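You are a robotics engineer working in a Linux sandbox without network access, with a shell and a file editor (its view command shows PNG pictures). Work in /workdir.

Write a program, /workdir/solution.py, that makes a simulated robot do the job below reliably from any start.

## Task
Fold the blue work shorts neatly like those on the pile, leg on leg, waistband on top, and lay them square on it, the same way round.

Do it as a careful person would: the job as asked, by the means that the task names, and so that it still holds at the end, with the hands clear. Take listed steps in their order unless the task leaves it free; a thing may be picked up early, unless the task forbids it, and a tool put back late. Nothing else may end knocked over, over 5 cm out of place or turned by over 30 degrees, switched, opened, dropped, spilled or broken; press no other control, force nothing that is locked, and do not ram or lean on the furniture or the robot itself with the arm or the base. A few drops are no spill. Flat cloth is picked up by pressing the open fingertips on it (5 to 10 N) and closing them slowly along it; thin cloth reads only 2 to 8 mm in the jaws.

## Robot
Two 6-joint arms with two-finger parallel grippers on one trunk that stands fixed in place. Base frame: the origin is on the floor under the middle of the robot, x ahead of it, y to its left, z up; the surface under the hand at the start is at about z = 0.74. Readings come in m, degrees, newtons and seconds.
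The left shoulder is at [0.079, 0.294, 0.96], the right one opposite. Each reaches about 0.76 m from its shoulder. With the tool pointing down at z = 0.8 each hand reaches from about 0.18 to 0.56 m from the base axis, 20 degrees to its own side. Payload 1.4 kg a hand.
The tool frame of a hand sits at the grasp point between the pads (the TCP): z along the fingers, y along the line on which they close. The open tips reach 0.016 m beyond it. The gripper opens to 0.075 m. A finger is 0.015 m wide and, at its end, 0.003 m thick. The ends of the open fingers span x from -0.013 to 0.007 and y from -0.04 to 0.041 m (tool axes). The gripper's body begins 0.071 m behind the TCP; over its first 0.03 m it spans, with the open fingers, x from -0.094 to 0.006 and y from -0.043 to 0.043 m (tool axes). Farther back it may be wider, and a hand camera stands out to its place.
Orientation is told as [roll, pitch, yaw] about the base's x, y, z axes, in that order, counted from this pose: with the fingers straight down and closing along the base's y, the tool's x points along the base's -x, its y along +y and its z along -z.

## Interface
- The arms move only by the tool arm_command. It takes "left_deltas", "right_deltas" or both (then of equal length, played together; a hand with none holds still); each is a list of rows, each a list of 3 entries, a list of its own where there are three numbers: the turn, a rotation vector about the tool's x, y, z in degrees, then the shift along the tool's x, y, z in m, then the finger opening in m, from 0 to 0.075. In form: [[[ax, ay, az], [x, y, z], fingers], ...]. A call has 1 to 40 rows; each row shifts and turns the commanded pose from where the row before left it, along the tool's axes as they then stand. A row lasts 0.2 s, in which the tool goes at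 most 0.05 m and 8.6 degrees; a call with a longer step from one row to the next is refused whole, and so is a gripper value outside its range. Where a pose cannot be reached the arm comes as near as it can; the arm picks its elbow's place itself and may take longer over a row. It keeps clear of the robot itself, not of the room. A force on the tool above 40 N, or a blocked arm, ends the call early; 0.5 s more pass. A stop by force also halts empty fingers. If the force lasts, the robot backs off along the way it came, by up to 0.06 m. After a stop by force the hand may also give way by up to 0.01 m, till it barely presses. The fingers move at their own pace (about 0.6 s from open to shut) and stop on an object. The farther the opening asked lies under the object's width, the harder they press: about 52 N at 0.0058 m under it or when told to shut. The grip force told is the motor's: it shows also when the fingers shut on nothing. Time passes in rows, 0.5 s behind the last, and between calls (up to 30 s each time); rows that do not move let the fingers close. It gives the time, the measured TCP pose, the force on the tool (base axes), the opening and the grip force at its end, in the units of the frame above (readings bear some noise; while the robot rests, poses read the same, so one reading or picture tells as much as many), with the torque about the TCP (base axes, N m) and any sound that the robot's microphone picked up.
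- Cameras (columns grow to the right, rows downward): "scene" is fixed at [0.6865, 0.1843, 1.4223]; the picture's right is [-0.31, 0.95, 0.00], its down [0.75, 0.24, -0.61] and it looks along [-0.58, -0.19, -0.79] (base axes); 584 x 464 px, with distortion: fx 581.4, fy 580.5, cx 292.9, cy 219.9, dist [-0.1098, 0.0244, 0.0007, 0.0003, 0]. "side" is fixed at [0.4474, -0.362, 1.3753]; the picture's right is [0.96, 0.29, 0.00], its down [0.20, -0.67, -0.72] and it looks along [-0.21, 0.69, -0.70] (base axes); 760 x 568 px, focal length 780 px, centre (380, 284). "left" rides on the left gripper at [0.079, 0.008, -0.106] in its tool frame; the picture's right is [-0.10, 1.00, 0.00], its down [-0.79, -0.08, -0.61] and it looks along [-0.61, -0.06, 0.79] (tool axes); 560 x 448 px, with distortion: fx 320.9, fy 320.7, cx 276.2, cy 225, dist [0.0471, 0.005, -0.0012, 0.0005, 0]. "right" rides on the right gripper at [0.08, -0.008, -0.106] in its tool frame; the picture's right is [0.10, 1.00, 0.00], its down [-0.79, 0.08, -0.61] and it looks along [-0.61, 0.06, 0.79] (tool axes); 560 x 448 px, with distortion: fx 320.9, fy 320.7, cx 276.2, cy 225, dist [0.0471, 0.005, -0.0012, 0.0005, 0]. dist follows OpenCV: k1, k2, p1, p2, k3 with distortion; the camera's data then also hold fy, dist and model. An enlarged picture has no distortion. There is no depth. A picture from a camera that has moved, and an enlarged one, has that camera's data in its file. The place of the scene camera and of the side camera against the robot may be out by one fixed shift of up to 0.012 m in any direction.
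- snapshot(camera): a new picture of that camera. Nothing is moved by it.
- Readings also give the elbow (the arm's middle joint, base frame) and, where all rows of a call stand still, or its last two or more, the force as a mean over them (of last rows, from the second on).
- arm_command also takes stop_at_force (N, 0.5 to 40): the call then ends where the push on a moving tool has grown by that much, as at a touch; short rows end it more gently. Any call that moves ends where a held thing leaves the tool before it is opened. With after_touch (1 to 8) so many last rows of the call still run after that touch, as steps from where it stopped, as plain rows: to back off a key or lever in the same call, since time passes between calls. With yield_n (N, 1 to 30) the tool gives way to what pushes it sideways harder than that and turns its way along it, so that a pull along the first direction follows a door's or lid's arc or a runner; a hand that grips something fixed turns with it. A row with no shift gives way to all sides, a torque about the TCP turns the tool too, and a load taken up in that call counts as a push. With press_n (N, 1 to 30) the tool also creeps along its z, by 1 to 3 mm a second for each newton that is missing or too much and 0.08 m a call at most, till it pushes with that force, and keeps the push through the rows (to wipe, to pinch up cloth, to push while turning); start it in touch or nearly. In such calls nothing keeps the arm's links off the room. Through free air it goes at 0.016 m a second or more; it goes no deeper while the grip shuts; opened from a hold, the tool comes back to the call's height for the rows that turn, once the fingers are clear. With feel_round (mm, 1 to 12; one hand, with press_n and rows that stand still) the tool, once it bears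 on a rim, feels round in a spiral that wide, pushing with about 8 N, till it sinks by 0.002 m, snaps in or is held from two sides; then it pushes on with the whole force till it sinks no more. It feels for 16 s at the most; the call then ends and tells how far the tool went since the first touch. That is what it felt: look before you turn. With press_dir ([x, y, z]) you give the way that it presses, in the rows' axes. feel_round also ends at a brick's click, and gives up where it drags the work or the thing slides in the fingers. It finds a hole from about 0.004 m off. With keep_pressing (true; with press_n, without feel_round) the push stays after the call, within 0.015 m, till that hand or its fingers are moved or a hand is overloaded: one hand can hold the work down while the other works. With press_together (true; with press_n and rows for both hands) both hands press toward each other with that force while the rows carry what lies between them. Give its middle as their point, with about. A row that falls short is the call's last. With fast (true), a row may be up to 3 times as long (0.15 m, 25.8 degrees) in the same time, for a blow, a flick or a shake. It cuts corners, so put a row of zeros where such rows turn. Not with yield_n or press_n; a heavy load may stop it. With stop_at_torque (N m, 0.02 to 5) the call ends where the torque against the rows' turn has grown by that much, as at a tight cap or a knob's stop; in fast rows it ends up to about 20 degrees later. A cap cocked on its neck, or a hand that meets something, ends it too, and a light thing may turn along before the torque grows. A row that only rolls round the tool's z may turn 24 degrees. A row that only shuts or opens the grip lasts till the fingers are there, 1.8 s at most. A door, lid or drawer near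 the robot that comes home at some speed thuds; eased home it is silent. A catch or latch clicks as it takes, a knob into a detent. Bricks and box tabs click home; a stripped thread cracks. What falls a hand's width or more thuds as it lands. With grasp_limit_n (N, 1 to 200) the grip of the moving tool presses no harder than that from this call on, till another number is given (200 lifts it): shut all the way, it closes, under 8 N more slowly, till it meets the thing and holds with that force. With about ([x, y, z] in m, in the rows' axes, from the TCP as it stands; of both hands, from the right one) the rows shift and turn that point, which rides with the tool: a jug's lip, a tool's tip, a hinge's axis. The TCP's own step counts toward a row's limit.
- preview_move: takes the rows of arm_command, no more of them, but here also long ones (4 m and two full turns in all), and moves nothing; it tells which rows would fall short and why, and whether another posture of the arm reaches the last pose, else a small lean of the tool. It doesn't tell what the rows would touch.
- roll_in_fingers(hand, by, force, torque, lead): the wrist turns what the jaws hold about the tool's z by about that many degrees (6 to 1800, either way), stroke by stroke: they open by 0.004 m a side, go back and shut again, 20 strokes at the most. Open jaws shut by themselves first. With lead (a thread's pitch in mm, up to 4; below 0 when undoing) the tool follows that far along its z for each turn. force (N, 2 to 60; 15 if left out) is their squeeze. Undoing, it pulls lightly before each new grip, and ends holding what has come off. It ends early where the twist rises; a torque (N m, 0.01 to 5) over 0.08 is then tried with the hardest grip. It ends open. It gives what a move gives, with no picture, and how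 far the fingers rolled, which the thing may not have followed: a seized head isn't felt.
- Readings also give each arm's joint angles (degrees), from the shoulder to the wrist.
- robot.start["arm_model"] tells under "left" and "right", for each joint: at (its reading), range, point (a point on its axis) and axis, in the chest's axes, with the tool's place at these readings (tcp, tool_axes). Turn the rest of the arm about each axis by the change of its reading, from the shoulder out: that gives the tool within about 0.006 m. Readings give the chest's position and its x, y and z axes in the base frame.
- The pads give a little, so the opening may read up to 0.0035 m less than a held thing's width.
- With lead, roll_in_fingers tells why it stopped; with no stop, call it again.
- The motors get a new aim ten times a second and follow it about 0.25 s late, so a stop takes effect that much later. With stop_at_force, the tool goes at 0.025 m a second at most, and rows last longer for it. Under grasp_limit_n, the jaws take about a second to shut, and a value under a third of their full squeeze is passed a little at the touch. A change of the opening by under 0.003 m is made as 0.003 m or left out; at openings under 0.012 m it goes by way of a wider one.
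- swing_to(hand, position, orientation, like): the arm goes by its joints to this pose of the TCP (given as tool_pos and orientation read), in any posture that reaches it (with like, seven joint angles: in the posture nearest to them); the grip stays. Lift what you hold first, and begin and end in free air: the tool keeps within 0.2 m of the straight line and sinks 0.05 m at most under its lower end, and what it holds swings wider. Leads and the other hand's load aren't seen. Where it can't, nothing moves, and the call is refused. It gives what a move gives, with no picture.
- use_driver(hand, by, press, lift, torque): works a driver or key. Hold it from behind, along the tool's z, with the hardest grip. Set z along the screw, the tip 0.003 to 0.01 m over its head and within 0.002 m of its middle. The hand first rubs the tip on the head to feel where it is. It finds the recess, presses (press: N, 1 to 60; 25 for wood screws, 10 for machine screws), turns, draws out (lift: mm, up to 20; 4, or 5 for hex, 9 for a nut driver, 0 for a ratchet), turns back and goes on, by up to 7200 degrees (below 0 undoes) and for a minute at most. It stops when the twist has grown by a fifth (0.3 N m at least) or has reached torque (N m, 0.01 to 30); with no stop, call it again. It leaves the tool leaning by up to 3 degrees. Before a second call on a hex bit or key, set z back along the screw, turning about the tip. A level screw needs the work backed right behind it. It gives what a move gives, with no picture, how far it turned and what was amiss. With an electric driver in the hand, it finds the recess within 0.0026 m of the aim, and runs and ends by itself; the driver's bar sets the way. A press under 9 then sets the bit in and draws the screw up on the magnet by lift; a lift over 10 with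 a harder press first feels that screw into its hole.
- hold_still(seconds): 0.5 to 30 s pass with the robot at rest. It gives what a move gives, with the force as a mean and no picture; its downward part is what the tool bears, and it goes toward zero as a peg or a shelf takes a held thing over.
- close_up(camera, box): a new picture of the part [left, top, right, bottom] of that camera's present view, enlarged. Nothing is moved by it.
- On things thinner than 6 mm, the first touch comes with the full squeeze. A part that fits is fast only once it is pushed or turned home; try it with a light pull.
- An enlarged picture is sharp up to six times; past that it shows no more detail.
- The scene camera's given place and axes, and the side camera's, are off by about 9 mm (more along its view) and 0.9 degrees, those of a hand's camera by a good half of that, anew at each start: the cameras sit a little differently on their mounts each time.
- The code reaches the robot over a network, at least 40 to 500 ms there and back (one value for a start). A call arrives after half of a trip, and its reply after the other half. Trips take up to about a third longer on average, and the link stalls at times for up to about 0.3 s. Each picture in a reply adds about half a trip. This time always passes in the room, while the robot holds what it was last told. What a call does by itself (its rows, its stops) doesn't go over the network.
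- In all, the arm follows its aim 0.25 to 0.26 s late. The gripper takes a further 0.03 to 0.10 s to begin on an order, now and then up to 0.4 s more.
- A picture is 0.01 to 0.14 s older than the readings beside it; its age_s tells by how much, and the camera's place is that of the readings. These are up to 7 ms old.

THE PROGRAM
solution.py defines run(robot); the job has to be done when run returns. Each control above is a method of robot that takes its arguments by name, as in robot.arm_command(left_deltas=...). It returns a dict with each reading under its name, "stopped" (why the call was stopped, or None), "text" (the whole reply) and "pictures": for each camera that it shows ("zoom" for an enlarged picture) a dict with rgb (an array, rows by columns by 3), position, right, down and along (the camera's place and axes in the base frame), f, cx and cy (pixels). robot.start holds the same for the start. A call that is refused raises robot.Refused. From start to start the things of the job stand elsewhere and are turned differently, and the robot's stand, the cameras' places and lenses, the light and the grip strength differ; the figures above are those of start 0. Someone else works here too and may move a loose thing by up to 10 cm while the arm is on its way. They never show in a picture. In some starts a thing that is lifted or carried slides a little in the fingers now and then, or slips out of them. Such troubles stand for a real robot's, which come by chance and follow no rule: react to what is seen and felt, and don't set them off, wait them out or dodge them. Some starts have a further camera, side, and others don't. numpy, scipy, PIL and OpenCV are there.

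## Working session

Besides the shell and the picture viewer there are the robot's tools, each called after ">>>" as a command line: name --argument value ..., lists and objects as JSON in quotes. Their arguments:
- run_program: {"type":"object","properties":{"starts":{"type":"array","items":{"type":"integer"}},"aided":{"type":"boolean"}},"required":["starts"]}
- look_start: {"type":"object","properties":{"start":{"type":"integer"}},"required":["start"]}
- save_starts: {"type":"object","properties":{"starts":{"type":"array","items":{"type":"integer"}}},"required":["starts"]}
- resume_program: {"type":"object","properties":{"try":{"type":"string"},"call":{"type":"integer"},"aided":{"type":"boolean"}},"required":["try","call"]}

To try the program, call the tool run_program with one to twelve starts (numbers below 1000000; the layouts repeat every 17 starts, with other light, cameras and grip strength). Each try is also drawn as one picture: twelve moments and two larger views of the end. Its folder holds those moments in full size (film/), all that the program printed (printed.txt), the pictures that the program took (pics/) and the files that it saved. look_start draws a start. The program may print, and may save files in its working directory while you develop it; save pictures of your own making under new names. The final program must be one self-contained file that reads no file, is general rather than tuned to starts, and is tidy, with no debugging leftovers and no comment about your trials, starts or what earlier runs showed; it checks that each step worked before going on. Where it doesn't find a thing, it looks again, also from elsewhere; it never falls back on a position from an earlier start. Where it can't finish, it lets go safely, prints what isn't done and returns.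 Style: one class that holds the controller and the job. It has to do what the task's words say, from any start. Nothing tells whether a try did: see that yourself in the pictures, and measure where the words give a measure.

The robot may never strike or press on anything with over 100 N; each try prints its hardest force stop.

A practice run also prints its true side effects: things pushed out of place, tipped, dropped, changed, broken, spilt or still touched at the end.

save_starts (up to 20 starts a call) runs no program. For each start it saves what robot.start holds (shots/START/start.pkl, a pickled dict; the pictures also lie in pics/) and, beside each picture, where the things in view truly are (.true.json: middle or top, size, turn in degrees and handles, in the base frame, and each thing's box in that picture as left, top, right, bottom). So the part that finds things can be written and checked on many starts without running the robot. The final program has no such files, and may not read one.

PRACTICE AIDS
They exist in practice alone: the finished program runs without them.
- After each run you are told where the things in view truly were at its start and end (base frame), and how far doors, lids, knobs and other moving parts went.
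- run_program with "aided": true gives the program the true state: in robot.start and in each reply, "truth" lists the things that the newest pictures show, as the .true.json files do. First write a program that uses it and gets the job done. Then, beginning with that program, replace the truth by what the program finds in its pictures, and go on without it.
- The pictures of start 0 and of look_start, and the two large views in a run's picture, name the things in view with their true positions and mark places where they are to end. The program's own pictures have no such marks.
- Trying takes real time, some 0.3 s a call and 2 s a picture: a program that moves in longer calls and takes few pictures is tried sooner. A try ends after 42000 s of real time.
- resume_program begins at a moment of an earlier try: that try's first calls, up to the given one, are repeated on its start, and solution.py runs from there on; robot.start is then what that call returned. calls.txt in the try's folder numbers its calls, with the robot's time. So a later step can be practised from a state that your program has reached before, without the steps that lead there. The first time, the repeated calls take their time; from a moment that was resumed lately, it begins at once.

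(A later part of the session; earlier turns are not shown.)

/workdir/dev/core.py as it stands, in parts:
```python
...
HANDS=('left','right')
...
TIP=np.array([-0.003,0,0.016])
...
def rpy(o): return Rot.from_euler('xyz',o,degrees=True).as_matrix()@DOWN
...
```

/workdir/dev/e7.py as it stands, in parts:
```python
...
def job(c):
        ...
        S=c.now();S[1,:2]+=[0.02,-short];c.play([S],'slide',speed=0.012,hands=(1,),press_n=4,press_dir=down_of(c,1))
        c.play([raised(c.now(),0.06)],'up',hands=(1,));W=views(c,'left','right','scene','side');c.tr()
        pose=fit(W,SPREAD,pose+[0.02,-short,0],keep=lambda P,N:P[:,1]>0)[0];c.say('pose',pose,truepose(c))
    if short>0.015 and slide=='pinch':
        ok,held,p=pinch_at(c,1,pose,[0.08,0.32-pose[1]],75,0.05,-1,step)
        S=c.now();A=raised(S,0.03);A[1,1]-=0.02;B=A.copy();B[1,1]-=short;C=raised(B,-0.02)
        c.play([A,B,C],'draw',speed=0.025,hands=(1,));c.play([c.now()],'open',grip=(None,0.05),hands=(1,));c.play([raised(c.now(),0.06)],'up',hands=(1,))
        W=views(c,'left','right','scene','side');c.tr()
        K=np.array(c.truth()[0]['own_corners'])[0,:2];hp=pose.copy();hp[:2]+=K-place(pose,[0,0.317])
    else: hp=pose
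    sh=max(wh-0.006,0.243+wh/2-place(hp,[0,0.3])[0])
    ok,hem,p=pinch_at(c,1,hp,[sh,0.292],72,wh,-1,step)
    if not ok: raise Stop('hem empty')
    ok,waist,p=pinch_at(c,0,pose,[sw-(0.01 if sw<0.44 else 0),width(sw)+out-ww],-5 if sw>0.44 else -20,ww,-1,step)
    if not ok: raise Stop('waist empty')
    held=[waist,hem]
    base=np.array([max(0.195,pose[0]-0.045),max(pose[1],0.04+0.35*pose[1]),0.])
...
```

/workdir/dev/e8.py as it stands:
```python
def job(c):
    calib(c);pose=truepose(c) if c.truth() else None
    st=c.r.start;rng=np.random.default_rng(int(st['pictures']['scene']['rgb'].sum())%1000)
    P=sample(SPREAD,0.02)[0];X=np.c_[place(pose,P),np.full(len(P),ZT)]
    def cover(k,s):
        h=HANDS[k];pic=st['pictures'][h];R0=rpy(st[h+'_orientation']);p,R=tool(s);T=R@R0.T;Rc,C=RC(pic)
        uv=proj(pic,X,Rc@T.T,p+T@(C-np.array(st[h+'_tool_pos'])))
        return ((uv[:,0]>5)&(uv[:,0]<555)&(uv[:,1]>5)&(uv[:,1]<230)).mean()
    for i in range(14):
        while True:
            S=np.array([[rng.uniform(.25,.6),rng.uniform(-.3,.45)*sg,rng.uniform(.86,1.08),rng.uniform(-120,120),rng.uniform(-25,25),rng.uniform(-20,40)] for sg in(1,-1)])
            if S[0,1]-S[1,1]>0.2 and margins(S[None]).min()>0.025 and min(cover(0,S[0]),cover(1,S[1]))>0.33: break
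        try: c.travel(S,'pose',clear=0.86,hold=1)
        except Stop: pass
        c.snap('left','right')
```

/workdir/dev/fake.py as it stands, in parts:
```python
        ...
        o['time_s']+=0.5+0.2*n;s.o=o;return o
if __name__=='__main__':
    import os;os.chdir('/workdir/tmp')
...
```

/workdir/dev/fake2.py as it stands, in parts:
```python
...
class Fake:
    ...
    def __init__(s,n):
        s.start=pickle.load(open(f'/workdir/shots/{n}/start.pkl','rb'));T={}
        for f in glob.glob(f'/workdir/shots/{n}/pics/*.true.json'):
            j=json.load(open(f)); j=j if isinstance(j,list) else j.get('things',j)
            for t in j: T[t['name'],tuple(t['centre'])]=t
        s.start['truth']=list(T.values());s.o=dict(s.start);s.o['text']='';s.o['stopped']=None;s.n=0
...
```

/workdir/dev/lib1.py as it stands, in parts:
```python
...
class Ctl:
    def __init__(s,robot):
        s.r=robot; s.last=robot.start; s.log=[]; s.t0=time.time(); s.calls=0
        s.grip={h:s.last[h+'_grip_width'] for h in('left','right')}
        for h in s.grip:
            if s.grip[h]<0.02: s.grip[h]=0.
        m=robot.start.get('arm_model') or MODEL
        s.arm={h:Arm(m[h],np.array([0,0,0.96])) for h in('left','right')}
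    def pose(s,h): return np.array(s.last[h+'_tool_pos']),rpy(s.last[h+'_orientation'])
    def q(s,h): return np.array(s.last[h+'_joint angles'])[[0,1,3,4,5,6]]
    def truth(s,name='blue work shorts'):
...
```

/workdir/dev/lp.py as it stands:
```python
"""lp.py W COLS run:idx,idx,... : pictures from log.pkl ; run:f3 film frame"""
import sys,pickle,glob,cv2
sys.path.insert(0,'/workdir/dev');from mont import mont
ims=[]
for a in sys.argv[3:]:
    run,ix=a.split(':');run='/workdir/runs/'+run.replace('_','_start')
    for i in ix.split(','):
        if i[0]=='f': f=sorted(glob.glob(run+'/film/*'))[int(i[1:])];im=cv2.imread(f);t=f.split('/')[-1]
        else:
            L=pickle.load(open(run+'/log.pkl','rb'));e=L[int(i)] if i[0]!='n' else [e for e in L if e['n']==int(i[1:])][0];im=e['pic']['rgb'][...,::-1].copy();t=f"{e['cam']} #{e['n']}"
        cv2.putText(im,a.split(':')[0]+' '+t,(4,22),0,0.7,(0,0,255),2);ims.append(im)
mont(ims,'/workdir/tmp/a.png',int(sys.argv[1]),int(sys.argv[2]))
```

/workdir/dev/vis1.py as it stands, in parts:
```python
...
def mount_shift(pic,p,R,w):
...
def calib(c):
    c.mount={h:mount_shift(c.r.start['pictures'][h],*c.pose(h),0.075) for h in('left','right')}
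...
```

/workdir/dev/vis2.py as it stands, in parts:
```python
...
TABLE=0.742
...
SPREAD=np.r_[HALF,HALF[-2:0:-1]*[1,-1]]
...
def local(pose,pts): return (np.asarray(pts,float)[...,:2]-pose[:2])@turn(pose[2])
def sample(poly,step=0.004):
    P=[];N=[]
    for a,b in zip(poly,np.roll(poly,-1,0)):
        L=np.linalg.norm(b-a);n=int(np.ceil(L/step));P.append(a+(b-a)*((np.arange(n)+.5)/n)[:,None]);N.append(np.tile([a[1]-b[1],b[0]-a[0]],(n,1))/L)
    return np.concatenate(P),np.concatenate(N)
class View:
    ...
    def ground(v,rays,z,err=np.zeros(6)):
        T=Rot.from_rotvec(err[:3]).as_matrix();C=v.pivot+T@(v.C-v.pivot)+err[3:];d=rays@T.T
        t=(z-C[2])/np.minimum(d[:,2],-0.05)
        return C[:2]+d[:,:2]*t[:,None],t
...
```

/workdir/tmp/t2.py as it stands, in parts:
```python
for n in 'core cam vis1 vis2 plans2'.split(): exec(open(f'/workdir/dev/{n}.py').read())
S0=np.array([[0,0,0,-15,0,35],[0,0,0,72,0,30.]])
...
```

>>> run_program --starts '[6,9,11,14,15,7]' --aided true

```text
start 6: the program ran to its end; ended at 69 s after 42 calls; force stops 0; side effects: none; picture: runs/013_start6/film.png
truly, at the start (base frame, m): blue work shorts middle [0.533, 0.09, 0.743], its own corners (two of the hem, then the upper outer ends) [[0.295, 0.407, 0.746], [0.295, -0.227, 0.746], [0.775, -0.108, 0.747], [0.774, 0.285, 0.751]], the middle of its top edge [0.775, 0.09, 0.742], 100% lying open; folded blue shorts middle [0.426, -0.422, 0.764], turned -90.0 degrees; folded blue shorts middle [0.432, -0.416, 0.748], turned -93.0 degrees
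truly, at the end (base frame, m): blue work shorts middle [0.533, 0.09, 0.743], its own corners (two of the hem, then the upper outer ends) [[0.295, 0.407, 0.746], [0.295, -0.227, 0.746], [0.775, -0.108, 0.747], [0.774, 0.285, 0.751]], the middle of its top edge [0.775, 0.09, 0.742], 100% lying open; yellow duster middle [0.442, 0.558, 0.756], its own corners [[0.471, 0.53, 0.743], [0.443, 0.424, 0.741], [0.367, 0.576, 0.766], [0.503, 0.657, 0.741]], 28% lying open; folded blue shorts middle [0.426, -0.422, 0.764], turned -90.0 degrees; folded blue shorts middle [0.432, -0.416, 0.748], turned -93.0 degrees

start 9: the program ran to its end; ended at 61 s after 42 calls; force stops 0; side effects: none; picture: runs/013_start9/film.png
truly, at the start (base frame, m): blue work shorts middle [0.483, 0.09, 0.743], its own corners (two of the hem, then the upper outer ends) [[0.245, 0.407, 0.746], [0.245, -0.227, 0.746], [0.725, -0.108, 0.747], [0.724, 0.285, 0.751]], the middle of its top edge [0.725, 0.09, 0.742], 100% lying open; folded blue shorts middle [0.404, -0.414, 0.764], turned -85.0 degrees; folded blue shorts middle [0.409, -0.408, 0.748], turned -88.0 degrees
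truly, at the end (base frame, m): blue work shorts middle [0.483, 0.09, 0.743], its own corners (two of the hem, then the upper outer ends) [[0.245, 0.407, 0.746], [0.245, -0.227, 0.746], [0.725, -0.108, 0.747], [0.724, 0.285, 0.751]], the middle of its top edge [0.725, 0.09, 0.742], 100% lying open; folded blue shorts middle [0.404, -0.414, 0.764], turned -85.0 degrees; folded blue shorts middle [0.409, -0.408, 0.748], turned -88.0 degrees

start 11: the program ran to its end; ended at 50 s after 42 calls; force stops 0; side effects: none; picture: runs/013_start11/film.png
truly, at the start (base frame, m): blue work shorts middle [0.433, -0.01, 0.743], its own corners (two of the hem, then the upper outer ends) [[0.195, 0.307, 0.746], [0.195, -0.327, 0.746], [0.675, -0.208, 0.747], [0.674, 0.185, 0.751]], the middle of its top edge [0.675, -0.01, 0.742], 100% lying open; yellow duster middle [0.342, 0.458, 0.756], its own corners [[0.371, 0.43, 0.743], [0.343, 0.324, 0.741], [0.268, 0.476, 0.766], [0.403, 0.557, 0.741]], 28% lying open; folded blue shorts middle [0.394, -0.508, 0.764], turned -94.0 degrees; folded blue shorts middle [0.4, -0.502, 0.748], turned -97.0 degrees
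truly, at the end (base frame, m): blue work shorts middle [0.433, -0.01, 0.743], its own corners (two of the hem, then the upper outer ends) [[0.195, 0.307, 0.746], [0.195, -0.327, 0.746], [0.675, -0.208, 0.747], [0.674, 0.185, 0.751]], the middle of its top edge [0.675, -0.01, 0.742], 100% lying open; folded blue shorts middle [0.394, -0.508, 0.764], turned -94.0 degrees; folded blue shorts middle [0.4, -0.502, 0.748], turned -97.0 degrees

start 14: the program ran to its end; ended at 51 s after 42 calls; force stops 0; side effects: none; picture: runs/013_start14/film.png
truly, at the start (base frame, m): blue work shorts middle [0.433, -0.06, 0.743], its own corners (two of the hem, then the upper outer ends) [[0.195, 0.257, 0.746], [0.195, -0.377, 0.746], [0.675, -0.258, 0.747], [0.674, 0.135, 0.751]], the middle of its top edge [0.675, -0.06, 0.742], 100% lying open; yellow duster middle [0.342, 0.408, 0.756], its own corners [[0.371, 0.38, 0.743], [0.343, 0.274, 0.741], [0.267, 0.426, 0.766], [0.403, 0.507, 0.741]], 28% lying open; folded blue shorts middle [0.383, -0.551, 0.764], turned -85.0 degrees; folded blue shorts middle [0.387, -0.544, 0.748], turned -87.0 degrees
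truly, at the end (base frame, m): blue work shorts middle [0.433, -0.06, 0.743], its own corners (two of the hem, then the upper outer ends) [[0.195, 0.257, 0.746], [0.195, -0.377, 0.746], [0.675, -0.258, 0.747], [0.674, 0.135, 0.751]], the middle of its top edge [0.675, -0.06, 0.742], 100% lying open; yellow duster middle [0.342, 0.408, 0.756], its own corners [[0.371, 0.38, 0.743], [0.343, 0.274, 0.741], [0.267, 0.426, 0.766], [0.403, 0.507, 0.741]], 28% lying open; folded blue shorts middle [0.383, -0.551, 0.764], turned -85.0 degrees; folded blue shorts middle [0.387, -0.544, 0.748], turned -87.0 degrees; red sealant bottle middle [0.203, 0.594, 0.775], turned 22.0 degrees; purple threadlocker bottle middle [0.203, 0.652, 0.775], turned 22.0 degrees; yellow oil bottle middle [0.203, 0.71, 0.779], turned 22.0 degrees; black caddy middle [0.385, 0.71, 0.753], turned 0.0 degrees

start 15: the program ran to its end; ended at 73 s after 42 calls; force stops 0; side effects: none; picture: runs/013_start15/film.png
truly, at the start (base frame, m): blue work shorts middle [0.433, -0.01, 0.743], its own corners (two of the hem, then the upper outer ends) [[0.195, 0.307, 0.746], [0.195, -0.327, 0.746], [0.675, -0.208, 0.747], [0.674, 0.185, 0.751]], the middle of its top edge [0.675, -0.01, 0.742], 100% lying open; yellow duster middle [0.342, 0.458, 0.756], its own corners [[0.371, 0.43, 0.743], [0.343, 0.324, 0.741], [0.268, 0.476, 0.766], [0.403, 0.557, 0.741]], 28% lying open; folded blue shorts middle [0.33, -0.514, 0.764], turned -93.0 degrees; folded blue shorts middle [0.336, -0.509, 0.748], turned -96.0 degrees
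truly, at the end (base frame, m): blue work shorts middle [0.433, -0.01, 0.743], its own corners (two of the hem, then the upper outer ends) [[0.195, 0.307, 0.746], [0.195, -0.327, 0.746], [0.675, -0.208, 0.747], [0.674, 0.185, 0.751]], the middle of its top edge [0.675, -0.01, 0.742], 100% lying open; folded blue shorts middle [0.33, -0.514, 0.764], turned -93.0 degrees; folded blue shorts middle [0.336, -0.509, 0.748], turned -96.0 degrees

start 7: the program ran to its end; ended at 55 s after 42 calls; force stops 0; side effects: none; picture: runs/013_start7/film.png
truly, at the start (base frame, m): blue work shorts middle [0.433, 0.09, 0.743], its own corners (two of the hem, then the upper outer ends) [[0.195, 0.407, 0.746], [0.195, -0.227, 0.746], [0.675, -0.108, 0.747], [0.674, 0.285, 0.751]], the middle of its top edge [0.675, 0.09, 0.742], 100% lying open; folded blue shorts middle [0.407, -0.406, 0.764], turned -89.0 degrees; folded blue shorts middle [0.412, -0.4, 0.748], turned -91.0 degrees; yellow duster middle [0.342, 0.558, 0.756], its own corners [[0.371, 0.53, 0.743], [0.343, 0.424, 0.741], [0.268, 0.576, 0.766], [0.403, 0.657, 0.741]], 28% lying open
truly, at the end (base frame, m): blue work shorts middle [0.433, 0.09, 0.743], its own corners (two of the hem, then the upper outer ends) [[0.195, 0.407, 0.746], [0.195, -0.227, 0.746], [0.675, -0.108, 0.747], [0.674, 0.285, 0.751]], the middle of its top edge [0.675, 0.09, 0.742], 100% lying open; yellow duster middle [0.342, 0.558, 0.756], its own corners [[0.371, 0.53, 0.743], [0.343, 0.424, 0.741], [0.268, 0.576, 0.766], [0.403, 0.657, 0.741]], 28% lying open
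```

```bash
cd /workdir; cat > dev/calib_an.py <<'EOF'
import glob
for n in 'core cam vis1 vis2'.split(): exec(open(f'/workdir/dev/{n}.py').read())
def chain(model,rd,h):
    q=np.array(rd[h+'_joint angles']);T=np.eye(3);o=np.zeros(3);A=[];P=[]
    for a,p,q0,qi in zip(model['axis'],model['point'],model['at'],q):
        if not np.any(a): continue
        a=T@a;p=T@p+o;A.append(a);P.append(p+[0,0,0.96]);D=Rot.from_rotvec(a*np.radians(qi-q0)).as_matrix();T=D@T;o=D@(o-p)+p
    return np.array(A),np.array(P),T@model['tcp']+o+[0,0,0.96]
def pnp(v,pose):
    P,N=sample(SPREAD);k=~((P[:,0]>0.44)&(np.abs(P[:,1])>0.15));P,N=P[k],N[k];tree=cKDTree(np.c_[P,0.06*N]);sig=np.array([.1]*3+[.03]*3);x=np.zeros(6)
    for gate in np.repeat([.1,.07,.04,.025,.015,.01,.006],3):
        f=lambda y,r:local(pose,v.ground(r,TABLE,y*sig)[0])
        t=v.ground(v.rays,TABLE,x*sig)[1];q=f(x,v.rays);n=f(x,v.out)-q;n/=np.linalg.norm(n,axis=1,keepdims=True)+1e-12
        j=tree.query(np.c_[q,0.06*n])[1];ok=(np.linalg.norm(q-P[j],axis=1)<gate+0.002)&((n*N[j]).sum(1)>0.5)&(t<0.9);j=j[ok];rays=v.rays[ok]
        res=lambda y:((f(y,rays)-P[j])*N[j]).sum(1);r=res(x);J=np.stack([(res(x+1e-3*e)-r)/1e-3 for e in np.eye(6)],1)
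        w=(t[ok]/v.K[0,0]*3/0.02)/(0.001+0.002*t[ok])**2/(1+(3*r/gate)**2);H=J.T@(J*w[:,None])
        x-=np.linalg.solve(H+np.eye(6),J.T@(w*r)+x)
    return x*sig,H/np.outer(sig,sig),ok.mean(),r.std()
if __name__=='__main__':
  D=[]
  for run in sorted(glob.glob('/workdir/runs/013_*')):
    n=int(run.split('start')[1]);st=pickle.load(open(f'/workdir/shots/{n}/start.pkl','rb'));L=pickle.load(open(run+'/log.pkl','rb'))
    t=[t for e in L for t in e['truth'] if t['name']=='blue work shorts'][0];tp=np.array([t['own_corners'][0][0],t['neck'][1],0])
    for h in HANDS:
        mount=mount_shift(st['pictures'][h],np.array(st[h+'_tool_pos']),rpy(st[h+'_orientation']),0.075);prev=np.array(st[h+'_joint angles'])
        for e in L:
            if e['cam']!=h: continue
            rd=e['read'];p,R=np.array(rd[h+'_tool_pos']),rpy(rd[h+'_orientation']);v=View(e['pic'],p+R@TIP,R@mount)
            err,H,frac,rms=pnp(v,tp);A,P,tcp=chain(st['arm_model'][h],rd,h);J=np.c_[A,np.cross(A,v.pivot-P)].T;q=np.array(rd[h+'_joint angles'])
            D.append(dict(n=n,h=h,err=err,H=H,J=J,A=A,P=P,R=R,tip=v.pivot,q=np.delete(q,2),dq=np.delete(q-prev,2),frac=frac,rms=rms,fk=tcp-p,mount=mount));prev=q
            if n==6 and h=='left' or n==11 and h=='right': print(n,h,np.delete(q,2).round().astype(int),'rot',np.degrees(err[:3]).round(1),'mm',(1000*err[3:]).round(),'dq',np.degrees(np.linalg.solve(J,err)).round(1),'%.2f %.1f'%(frac,1000*rms),(1000*(tcp-p)).round())
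  pickle.dump(D,open('/workdir/tmp/calib.pkl','wb'))
EOF
OMP_NUM_THREADS=1 python3 dev/calib_an.py
```

```text
11 right [ 42  -3 111  51  99  -2] rot [ 0.3  3.2 -3.7] mm [ 3. -5. -6.] dq [-2.3  2.3 -1.6  1.7 -1.7  2.2] 0.82 1.0 [-0. -0.  0.]
11 right [ 58 -20 127  45 111 -12] rot [ 0.1  3.  -3. ] mm [-0. -8. -6.] dq [-2.5  0.9 -0.4  1.7 -2.   1.8] 0.89 1.0 [-0.  0.  0.]
11 right [  3   6  98  52  58 -67] rot [ 2.7  3.7 -2.8] mm [ 0.  3. -2.] dq [-0.5  1.9 -2.   1.5 -1.6  4. ] 0.92 1.6 [-0.  0.  0.]
11 right [ 19   0 110  71  75 -10] rot [-0.3  2.4 -4.5] mm [-0.  1.  1.] dq [-0.8  1.4 -1.2  1.2 -0.6  3.8] 0.92 1.2 [-0. -0. -0.]
11 right [-23  31  70  60  54 -70] rot [ 4.3  2.6 -3.4] mm [4. 1. 1.] dq [-0.4  3.3 -5.2  3.3 -1.8  4.7] 0.76 1.3 [-0.  0. -0.]
11 right [ -1   6  90  57  69 -65] rot [ 3.1  2.6 -3.3] mm [-2.  2. -3.] dq [-0.6  1.1 -1.   1.  -1.5  4.1] 0.84 1.5 [-0. -0.  0.]
11 right [ 48  -2 122  37 111  25] rot [ 0.4  2.7 -3.5] mm [ 6. -6. -9.] dq [-2.8  2.4 -1.2  0.8 -1.8  1.6] 0.90 1.1 [ 0. -0. -0.]
11 right [-10   1 130  27  61  -8] rot [ 2.6  2.9 -4.3] mm [1. 2. 4.] dq [-0.4  0.8 -1.4  1.5 -0.5  5. ] 0.52 1.5 [0. 0. 0.]
11 right [  6  30  78  62  60 -27] rot [ 1.4  3.8 -4. ] mm [ 3. -4.  1.] dq [-1.5  2.6 -3.8  3.2 -1.4  3.2] 0.79 1.2 [-0.  0.  0.]
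11 right [  5  15  97  77  62 -50] rot [ 0.4  3.  -4.3] mm [5. 2. 5.] dq [-0.8  2.3 -3.3  2.1 -1.2  3.8] 0.92 1.3 [ 0. -0. -0.]
11 right [ 47 -11 126  41 102 -22] rot [ 0.5  3.1 -3.1] mm [ 0. -8. -5.] dq [-2.6  1.3 -0.9  1.7 -2.1  1.6] 0.89 1.0 [-0. -0.  0.]
11 right [-17   2 115  57  64 -39] rot [ 2.5  2.2 -4.8] mm [1. 4. 5.] dq [-0.4  0.8 -1.5  1.3 -1.3  5. ] 0.65 1.2 [0. 0. 0.]
11 right [ 44   2 111  62 120 -45] rot [ 1.8  1.  -4.2] mm [ -3. -10. -11.] dq [-2.2 -0.   1.6 -0.9 -1.7  2.6] 0.92 0.6 [0. 0. 0.]
11 right [ 18   4 109  58  83 -56] rot [ 1.1  2.8 -4. ] mm [-0. -2. -1.] dq [-1.5  2.1 -2.2  2.  -1.5  2.8] 0.96 1.1 [-0. -0. -0.]
6 left [-30  -8 114  69  65  29] rot [ 2.8 -5.9  3.9] mm [-1. 17.  8.] dq [-4.3 -5.7  2.9 -3.5 -0.5 -0.4] 0.91 1.0 [ 0.  0. -0.]
6 left [  3  20  85  74  89 -36] rot [-1.  -8.4  4.6] mm [ 2. -1.  1.] dq [ -0.5  -7.8   9.3 -10.   -0.6   4.1] 0.84 0.9 [ 0.  0. -0.]
6 left [ 31  -1 102  66 108 107] rot [-6.8 -7.4  3.6] mm [-2. -9. 17.] dq [ 1.2 -7.8  6.3 -6.8 -0.9  5.4] 0.93 0.8 [ 0.  0. -0.]
6 left [ 22  32  64  76  68 -88] rot [-3.1 -6.2  3.5] mm [ -5. -10.   8.] dq [  1.5 -10.   14.8 -13.7   0.    5.4] 0.70 0.9 [ 0. -0. -0.]
6 left [ 11  -6 104  62  78  88] rot [-3.6 -7.2  3.4] mm [ 1.  2. 18.] dq [-1.  -7.7  5.9 -6.6 -1.3  3.1] 0.93 0.8 [ 0. -0.  0.]
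6 left [ 16 -32 106  73  73 -54] rot [-0.9 -3.7  3.3] mm [15. -2.  4.] dq [ 1.1 -1.   1.7 -5.6  2.6  3.8] 0.26 1.3 [-0.  0.  0.]
6 left [ 20  13 100  67  76  36] rot [-2.9 -7.1  3.7] mm [  1. -10.  -1.] dq [ 0.9 -7.4  8.5 -9.8 -0.4  4.7] 0.89 1.0 [ 0.  0. -0.]
6 left [-15 -19 108  74  92 -82] rot [ 0.9 -8.8  4.1] mm [-3. 10. 16.] dq [-3.2 -6.9  2.9 -4.7 -1.1  1.3] 0.88 1.1 [-0.  0.  0.]
6 left [20 10 82 78 96 -9] rot [-4.3 -8.1  4.1] mm [ -0. -12.   6.] dq [ 1.1 -7.6  7.7 -8.5 -0.4  5.5] 0.70 0.9 [ 0. -0.  0.]
6 left [ -4  23  60  79  76 -74] rot [-1.  -8.   3.9] mm [-7.  4. 18.] dq [ -0.9 -11.2  14.2 -11.7  -0.6   3.5] 0.83 1.4 [0. 0. 0.]
6 left [ -2  13 109  37  69 -37] rot [-1.4 -6.7  3.6] mm [ 4.  2. 16.] dq [-0.8 -6.3  6.2 -7.7 -0.5  3.4] 0.73 1.6 [0. 0. 0.]
6 left [-11  -1  96  77  75  75] rot [ 0.3 -8.2  3.8] mm [-0. 14.  5.] dq [-3.4 -8.1  8.  -8.1 -1.3  0.5] 0.89 0.8 [0. 0. 0.]
6 left [-49 -12 138  47  49 -53] rot [ 5.5 -4.4  4.2] mm [-22.  18.  22.] dq [ -7.7 -10.1   2.3   3.8  -0.1  -4.7] 0.95 1.4 [-0. -0. -0.]
6 left [ 20  10 102  55 100 -14] rot [-4.5 -8.1  3.9] mm [  2. -11.   7.] dq [ 0.9 -6.8  6.9 -8.4 -0.4  5.1] 0.76 0.9 [-0.  0. -0.]
numpy/_core/_methods.py:222: RuntimeWarning: Degrees of freedom <= 0 for slice
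  ret = _var(a, axis=axis, dtype=dtype, out=out, ddof=ddof,
numpy/_core/_methods.py:180: RuntimeWarning: invalid value encountered in divide
  arrmean = um.true_divide(arrmean, div, out=arrmean,
numpy/_core/_methods.py:214: RuntimeWarning: invalid value encountered in scalar divide
  ret = ret.dtype.type(ret / rcount)
```

```bash
cd /workdir; cat > tmp/t3.py <<'EOF'
import pickle,numpy as np
np.set_printoptions(suppress=True,precision=2,linewidth=170)
D=[d for d in pickle.load(open('/workdir/tmp/calib.pkl','rb')) if d['frac']>0.6 and d['rms']<0.002]
Z=np.zeros((3,3));I=np.eye(3);deg=np.pi/180
def azf(d): t=d['A'][1];return np.c_[np.cross(t,[0,0,1]),t,[0,0,1]]
def grav(d):
    P=d['P'];pts=[(1,(P[1]+P[2])/2,1.0),(2,(P[2]+P[3])/2,0.9),(3,P[4],0.4),(5,(P[5]+d['tip'])/2,0.9)]
    return np.array([sum(m*9.8*np.cross(c-P[j],[0,0,-1])@d['A'][j] for l,c,m in pts if l>=j) for j in range(6)])
B=dict(
 joint=lambda d:d['J']*4*deg,
 jrot=lambda d:np.r_[d['J'][:3],np.zeros((3,6))]*3*deg,
 jpos=lambda d:np.r_[np.zeros((3,6)),d['J'][3:]]*1*deg,
 jsmall=lambda d:d['J']*0.7*deg,
 mrot=lambda d:np.r_[d['R'],Z]*0.6*deg,
 Mrot=lambda d:np.r_[d['R'],Z]*4*deg,
 mpos=lambda d:np.r_[Z,d['R']]*0.003,
 Mpos=lambda d:np.r_[Z,d['R']]*0.015,
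 azrot=lambda d:np.r_[azf(d),Z]*4*deg,
 azpos=lambda d:np.r_[Z,azf(d)]*0.006,
 brot=lambda d:np.r_[I,Z]*4*deg,
 bpos=lambda d:np.r_[Z,I]*0.006,
 grav=lambda d:d['J']*grav(d)*0.5*deg,
 gsign=lambda d:d['J']*np.tanh(grav(d)/0.1)*0.7*deg,
 back=lambda d:d['J']*np.tanh(d['dq']/2)*0.5*deg)
N=np.diag(np.r_[[0.3*deg]*3,[0.002]*3]**2)
for names in ['','joint mrot mpos','joint Mrot Mpos','joint mrot mpos grav','joint mrot mpos back','joint mrot mpos gsign','jrot mrot mpos','jrot jpos mrot mpos','jrot jpos mrot mpos bpos','jrot jsmall mrot mpos','jrot jsmall mrot mpos grav','jrot jsmall mrot mpos back','azrot azpos mrot mpos','azrot jsmall mrot mpos','brot bpos mrot mpos','Mrot Mpos','joint Mrot Mpos bpos']:
    E=[];ev=0
    for key in sorted({(d['n'],d['h']) for d in D}):
        G=[d for d in D if (d['n'],d['h'])==key];F=[np.concatenate([np.zeros((6,1))]+[B[k](d) for k in names.split()],1) for d in G];W=[np.linalg.inv(np.linalg.inv(d['H']+np.eye(6))+N) for d in G]
        for i,d in enumerate(G):
            H=np.eye(F[0].shape[1])+sum(F[j].T@W[j]@F[j] for j in range(len(G)) if j!=i);g=sum(F[j].T@W[j]@G[j]['err'] for j in range(len(G)) if j!=i)
            r=d['err']-F[i]@np.linalg.solve(H,g);E.append(np.r_[r[:3]/deg,r[3:]*1000,r@W[i]@r])
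    E=np.array(E);print('%-32s'%names,'median abs',np.median(np.abs(E),0),'90%',np.percentile(np.abs(E),90,axis=0))
print(len(D))
EOF
OMP_NUM_THREADS=1 python3 tmp/t3.py
```

```text
                                 median abs [ 1.11  1.18  1.38  2.83  3.52  3.79 49.96] 90% [  3.34   4.33   3.82   9.92  11.57  16.5  290.09]
joint mrot mpos                  median abs [0.36 0.41 0.31 3.3  2.9  2.97 6.7 ] 90% [ 1.4   1.28  1.1  11.45 11.37 13.   31.54]
joint Mrot Mpos                  median abs [0.4  0.41 0.33 3.25 2.75 3.08 6.54] 90% [ 1.38  1.24  1.07 12.18 11.56 13.09 32.2 ]
joint mrot mpos grav             median abs [0.38 0.36 0.32 3.11 2.72 3.16 6.42] 90% [ 1.29  1.4   1.13 11.09 11.6  12.65 26.83]
joint mrot mpos back             median abs [0.39 0.42 0.36 2.79 2.48 3.25 7.47] 90% [ 1.35  1.49  1.28 10.55 11.84 12.88 32.27]
joint mrot mpos gsign            median abs [0.42 0.4  0.34 3.13 2.89 3.18 6.52] 90% [ 1.44  1.28  1.24 11.09 10.65 12.7  31.51]
jrot mrot mpos                   median abs [0.39 0.41 0.3  3.08 3.3  3.17 7.56] 90% [ 1.53  1.56  1.    9.95 12.07 11.42 28.51]
jrot jpos mrot mpos              median abs [0.34 0.38 0.32 2.9  2.86 2.76 6.22] 90% [ 1.43  1.44  1.05 11.08 11.26 12.29 27.11]
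jrot jpos mrot mpos bpos         median abs [0.35 0.38 0.3  2.42 2.45 2.39 4.69] 90% [ 1.46  1.34  1.   10.55  9.95 12.94 16.86]
jrot jsmall mrot mpos            median abs [0.34 0.38 0.32 2.9  2.89 2.77 6.39] 90% [ 1.43  1.41  1.06 11.1  11.12 12.25 26.71]
jrot jsmall mrot mpos grav       median abs [0.4  0.38 0.33 2.87 2.95 2.91 6.02] 90% [ 1.36  1.39  1.08 10.57 10.47 12.27 27.58]
jrot jsmall mrot mpos back       median abs [0.35 0.42 0.39 2.78 2.66 3.09 6.85] 90% [ 1.46  1.26  1.14 10.64 11.2  12.54 26.92]
azrot azpos mrot mpos            median abs [0.37 0.44 0.32 3.25 3.22 3.32 7.08] 90% [ 1.37  1.35  1.12 10.27 11.9  11.84 28.86]
azrot jsmall mrot mpos           median abs [0.38 0.43 0.31 2.83 2.89 2.66 6.34] 90% [ 1.42  1.38  1.12 11.31 11.31 12.12 23.95]
brot bpos mrot mpos              median abs [ 0.76  0.51  0.35  2.91  3.56  3.23 12.67] 90% [ 2.82  2.2   1.35 12.94 11.3  11.37 69.49]
Mrot Mpos                        median abs [ 0.9   0.82  0.46  2.97  3.24  3.36 17.66] 90% [  3.41   3.04   1.97  12.54  11.45  11.98 187.74]
joint Mrot Mpos bpos             median abs [0.35 0.38 0.3  2.53 2.21 2.74 5.13] 90% [ 1.43  1.29  1.06 11.19 10.6  12.78 19.52]
146
```

```bash
cd /workdir; cat > tmp/t4.py <<'EOF'
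src=open('/workdir/tmp/t3.py').read().split('for names in')[0];exec(src)
D0=D;exec(open('/workdir/dev/calib_an.py').read().split('if __name__')[0]);D=D0
def mk(st,rd,h):
    p,R=np.array(rd[h+'_tool_pos']),rpy(rd[h+'_orientation']);A,P,_=chain(st['arm_model'][h],rd,h);tip=p+R@TIP
    return dict(A=A,P=P,R=R,tip=tip,J=np.c_[A,np.cross(A,tip-P)].T,p=p)
REF={}
B['ref']=lambda d:d['J']@REF['M']
np.set_printoptions(suppress=True,precision=1,linewidth=170)
models=['joint mrot mpos bpos','ref jsmall mrot mpos bpos','ref jsmall mrot mpos bpos grav','jrot jpos mrot mpos bpos']
for n in(6,9,11,14,15,7):
  st=pickle.load(open(f'/workdir/shots/{n}/start.pkl','rb'));L=pickle.load(open(f'/workdir/runs/012_start{n}/log.pkl','rb'))
  for h in HANDS:
    REF['M']=np.linalg.inv(mk(st,st,h)['J'])@np.diag([3.5*deg]*3+[0.005]*3)
    G=[d for d in D if (d['n'],d['h'])==(n,h)];W=[np.linalg.inv(np.linalg.inv(d['H']+np.eye(6))+N) for d in G]
    T=[mk(st,e['read'],h) for e in L if e['cam']==h and e['read'][h+'_tool_pos'][2]<0.778 and e['read'][h+'_grip_width']>0.02][:1]
    out=[]
    for names in models:
        f=lambda d:np.concatenate([B[k](d) for k in names.split()],1);F=[f(d) for d in G]
        th=np.linalg.solve(np.eye(F[0].shape[1])+sum(a.T@w@a for a,w in zip(F,W)),sum(a.T@w@d['err'] for a,w,d in zip(F,W,G)))
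        for t in T:
            e=f(t)@th;out.append('%s %s'%(e[:3]/deg,e[3:]*1000))
        if names==models[1]: dq=(REF['M']@th[:6]+th[6:12]*0.7*deg)/deg;bp=th[18:21]*6
    for t in T: print(n,h,'dq',dq,'base',bp,'touch z err %.0f'%(1000*(0.742-(t['p']+t['R']@[0.007,0,0.016])[2])),'\n     ',' | '.join(out))
EOF
OMP_NUM_THREADS=1 python3 tmp/t4.py
```

```text
6 left dq [ 0.1 -1.5  0.4 -7.5 -0.4  4.1] base [-29.1   5.6  -1.1] touch z err 5 
      [-3.6 -7.8  2.6] [ 0.3 -0.9 33.5] | [-3.6 -7.8  2.6] [ 1.6 -1.2 34.7] | [-3.5 -7.2  2.6] [ 1.2 -0.5 30.5] | [-3.7 -7.8  2.5] [-1.3 -1.7 21.2]
6 right dq [-0.2  0.2 -0.3 -0.2 -0.4 -1. ] base [-2.5  0.2  2.1] touch z err -2 
      [ 0.3 -0.5  0.8] [0.6 2.5 3. ] | [ 0.3 -0.5  0.8] [0.6 2.5 3. ] | [-0.3 -0.3  0.8] [ 0.7  0.6 -2. ] | [ 0.3 -0.5  0.8] [3.6 1.  1.8]
9 left dq [-0.2  0.5  0.6  1.9  1.4 -1.7] base [ 11.1  -5.8 -11.3] touch z err -8 
      [3.  2.5 0.9] [  7.3   3.9 -27.9] | [3.  2.6 0.9] [  7.7   3.2 -29.9] | [2.9 1.8 0.8] [ 10.    4.5 -24.4] | [3.5 2.3 1.5] [  7.3   3.2 -26.2]
9 right dq [-0.4  0.6 -0.3  1.8  0.2  0.7] base [4.5 1.3 0. ] touch z err -14 
      [-1.6  1.4 -0.7] [ 7.2 -7.9 -7. ] | [-1.6  1.4 -0.7] [ 6.5 -8.  -7.7] | [-2.3  1.7 -0.7] [  6.3  -9.5 -10.7] | [-1.7  1.2 -0.7] [ 3.9 -7.2 -3.4]
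11 right dq [-1.2  0.1  0.3  2.  -2.1  3.1] base [ 8.7 -3.  -1.4] touch z err -16 
      [-1.5  3.2 -3.4] [ 10.4 -10.4  -4.1] | [-1.5  3.2 -3.4] [ 10.  -10.4  -4.5] | [-1.4  3.2 -3.4] [  8.5 -10.2  -3.1] | [-1.4  3.1 -3.5] [ 5.9 -9.5 -2.2]
14 left dq [-0.2  0.  -0.3  1.1  0.  -1.5] base [ 0.8  0.4 -1. ] touch z err -1 
      [ 0.7  0.1 -1.1] [ 2.8 -0.  -0.3] | [ 0.7  0.1 -1.1] [ 2.6  0.  -0.4] | [ 0.8  0.2 -1. ] [ 1.9 -0.  -0.6] | [ 0.6  0.2 -1.2] [-0.9  3.1 -1.3]
14 right dq [ 0.3  0.1 -0.2  3.6  0.4  1.5] base [13.2  0.1 -0.4] touch z err -8 
      [-3.5  1.3 -1.4] [  8.7 -12.4  -5.8] | [-3.5  1.3 -1.3] [  7.9 -12.3  -6.7] | [-3.6  1.4 -1.4] [  7.7 -13.7  -7.3] | [-3.4  1.2 -1.4] [  5.1 -11.9  -5.4]
15 right dq [-0.4  0.2 -0.5  1.7  0.3 -1. ] base [ 2.8  3.2 -2.1] touch z err -13 
      [-1.3 -0.9  0.1] [ 6.2 -2.8 -2.5] | [-1.3 -0.9  0.1] [ 5.6 -3.  -3. ] | [-1.3 -0.9  0.2] [ 5.7 -3.1 -3.6] | [-1.2 -1.   0.1] [ 4.8 -4.8 -2.8]
7 left dq [ 0.   0.6 -1.8  1.5 -0.6  1.6] base [1.1 0.6 0.9] touch z err 1 
      [-0.5 -0.4  1.6] [ 1.8 -7.1 -1.5] | [-0.5 -0.4  1.6] [ 1.4 -6.9 -1.5] | [-0.5 -0.   1.6] [ 0.4 -6.6 -2.6] | [-0.5 -0.5  1.6] [  0.3 -10.5  -2. ]
7 right dq [ 0.4  0.5 -1.8  0.6  1.7 -0.5] base [-6.1  4.  -3. ] touch z err -7 
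      [ 0.5 -1.8 -0.7] [-0.5  8.   2. ] | [ 0.5 -1.8 -0.7] [-0.7  7.8  2. ] | [ 0.4 -1.7 -0.7] [-0.4  8.   1.8] | [ 0.6 -1.8 -0.8] [0.8 6.5 3. ]
```

```bash
cd /workdir; python3 - <<'EOF'
import pickle
for n in (2,7):
    L=pickle.load(open(f'runs/012_start{n}/log.pkl','rb'));print([(e['n'],e['cam']) for e in L])
EOF
python3 dev/lp.py 400 4 012_7:n32,n34,n35,n37,n40,n41,n43,n45,n46,n49,n50,n52 012_9:n46,n47,n55,n56
```

```text
[(2, 'left'), (3, 'right'), (5, 'right'), (8, 'right'), (10, 'right'), (12, 'left'), (15, 'left'), (17, 'left'), (19, 'left'), (20, 'right'), (21, 'scene'), (22, 'side'), (24, 'scene'), (25, 'side'), (27, 'left'), (28, 'right'), (29, 'scene'), (30, 'side'), (32, 'left'), (33, 'right'), (34, 'scene'), (35, 'side'), (37, 'left'), (38, 'right'), (41, 'left'), (42, 'right'), (43, 'scene'), (44, 'side')]
[(2, 'left'), (3, 'right'), (8, 'left'), (9, 'right'), (10, 'scene'), (11, 'side'), (13, 'right'), (16, 'right'), (18, 'right'), (20, 'left'), (23, 'left'), (25, 'left'), (27, 'left'), (28, 'right'), (29, 'scene'), (30, 'side'), (32, 'scene'), (33, 'side'), (35, 'left'), (36, 'right'), (37, 'scene'), (38, 'side'), (40, 'left'), (41, 'right'), (42, 'scene'), (43, 'side'), (45, 'left'), (46, 'right'), (49, 'left'), (50, 'right'), (51, 'scene'), (52, 'side')]Traceback (most recent call last):
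  File "/workdir/dev/lp.py", line 10, in <module>
    L=pickle.load(open(run+'/log.pkl','rb'));e=L[int(i)] if i[0]!='n' else [e for e in L if e['n']==int(i[1:])][0];im=e['pic']['rgb'][...,::-1].copy();t=f"{e['cam']} #{e['n']}"
                                                                           ~~~~~~~~~~~~~~~~~~~~~~~~~~~~~~~~~~~~^^^
IndexError: list index out of range
```

```bash
cd /workdir; python3 dev/lp.py 400 4 012_7:n25,n27,n33,n35,n36,n38,n40,n41,n45,n46,n50,n52 012_2:n17,n37,n38,n44
```

```text
(no output)
```

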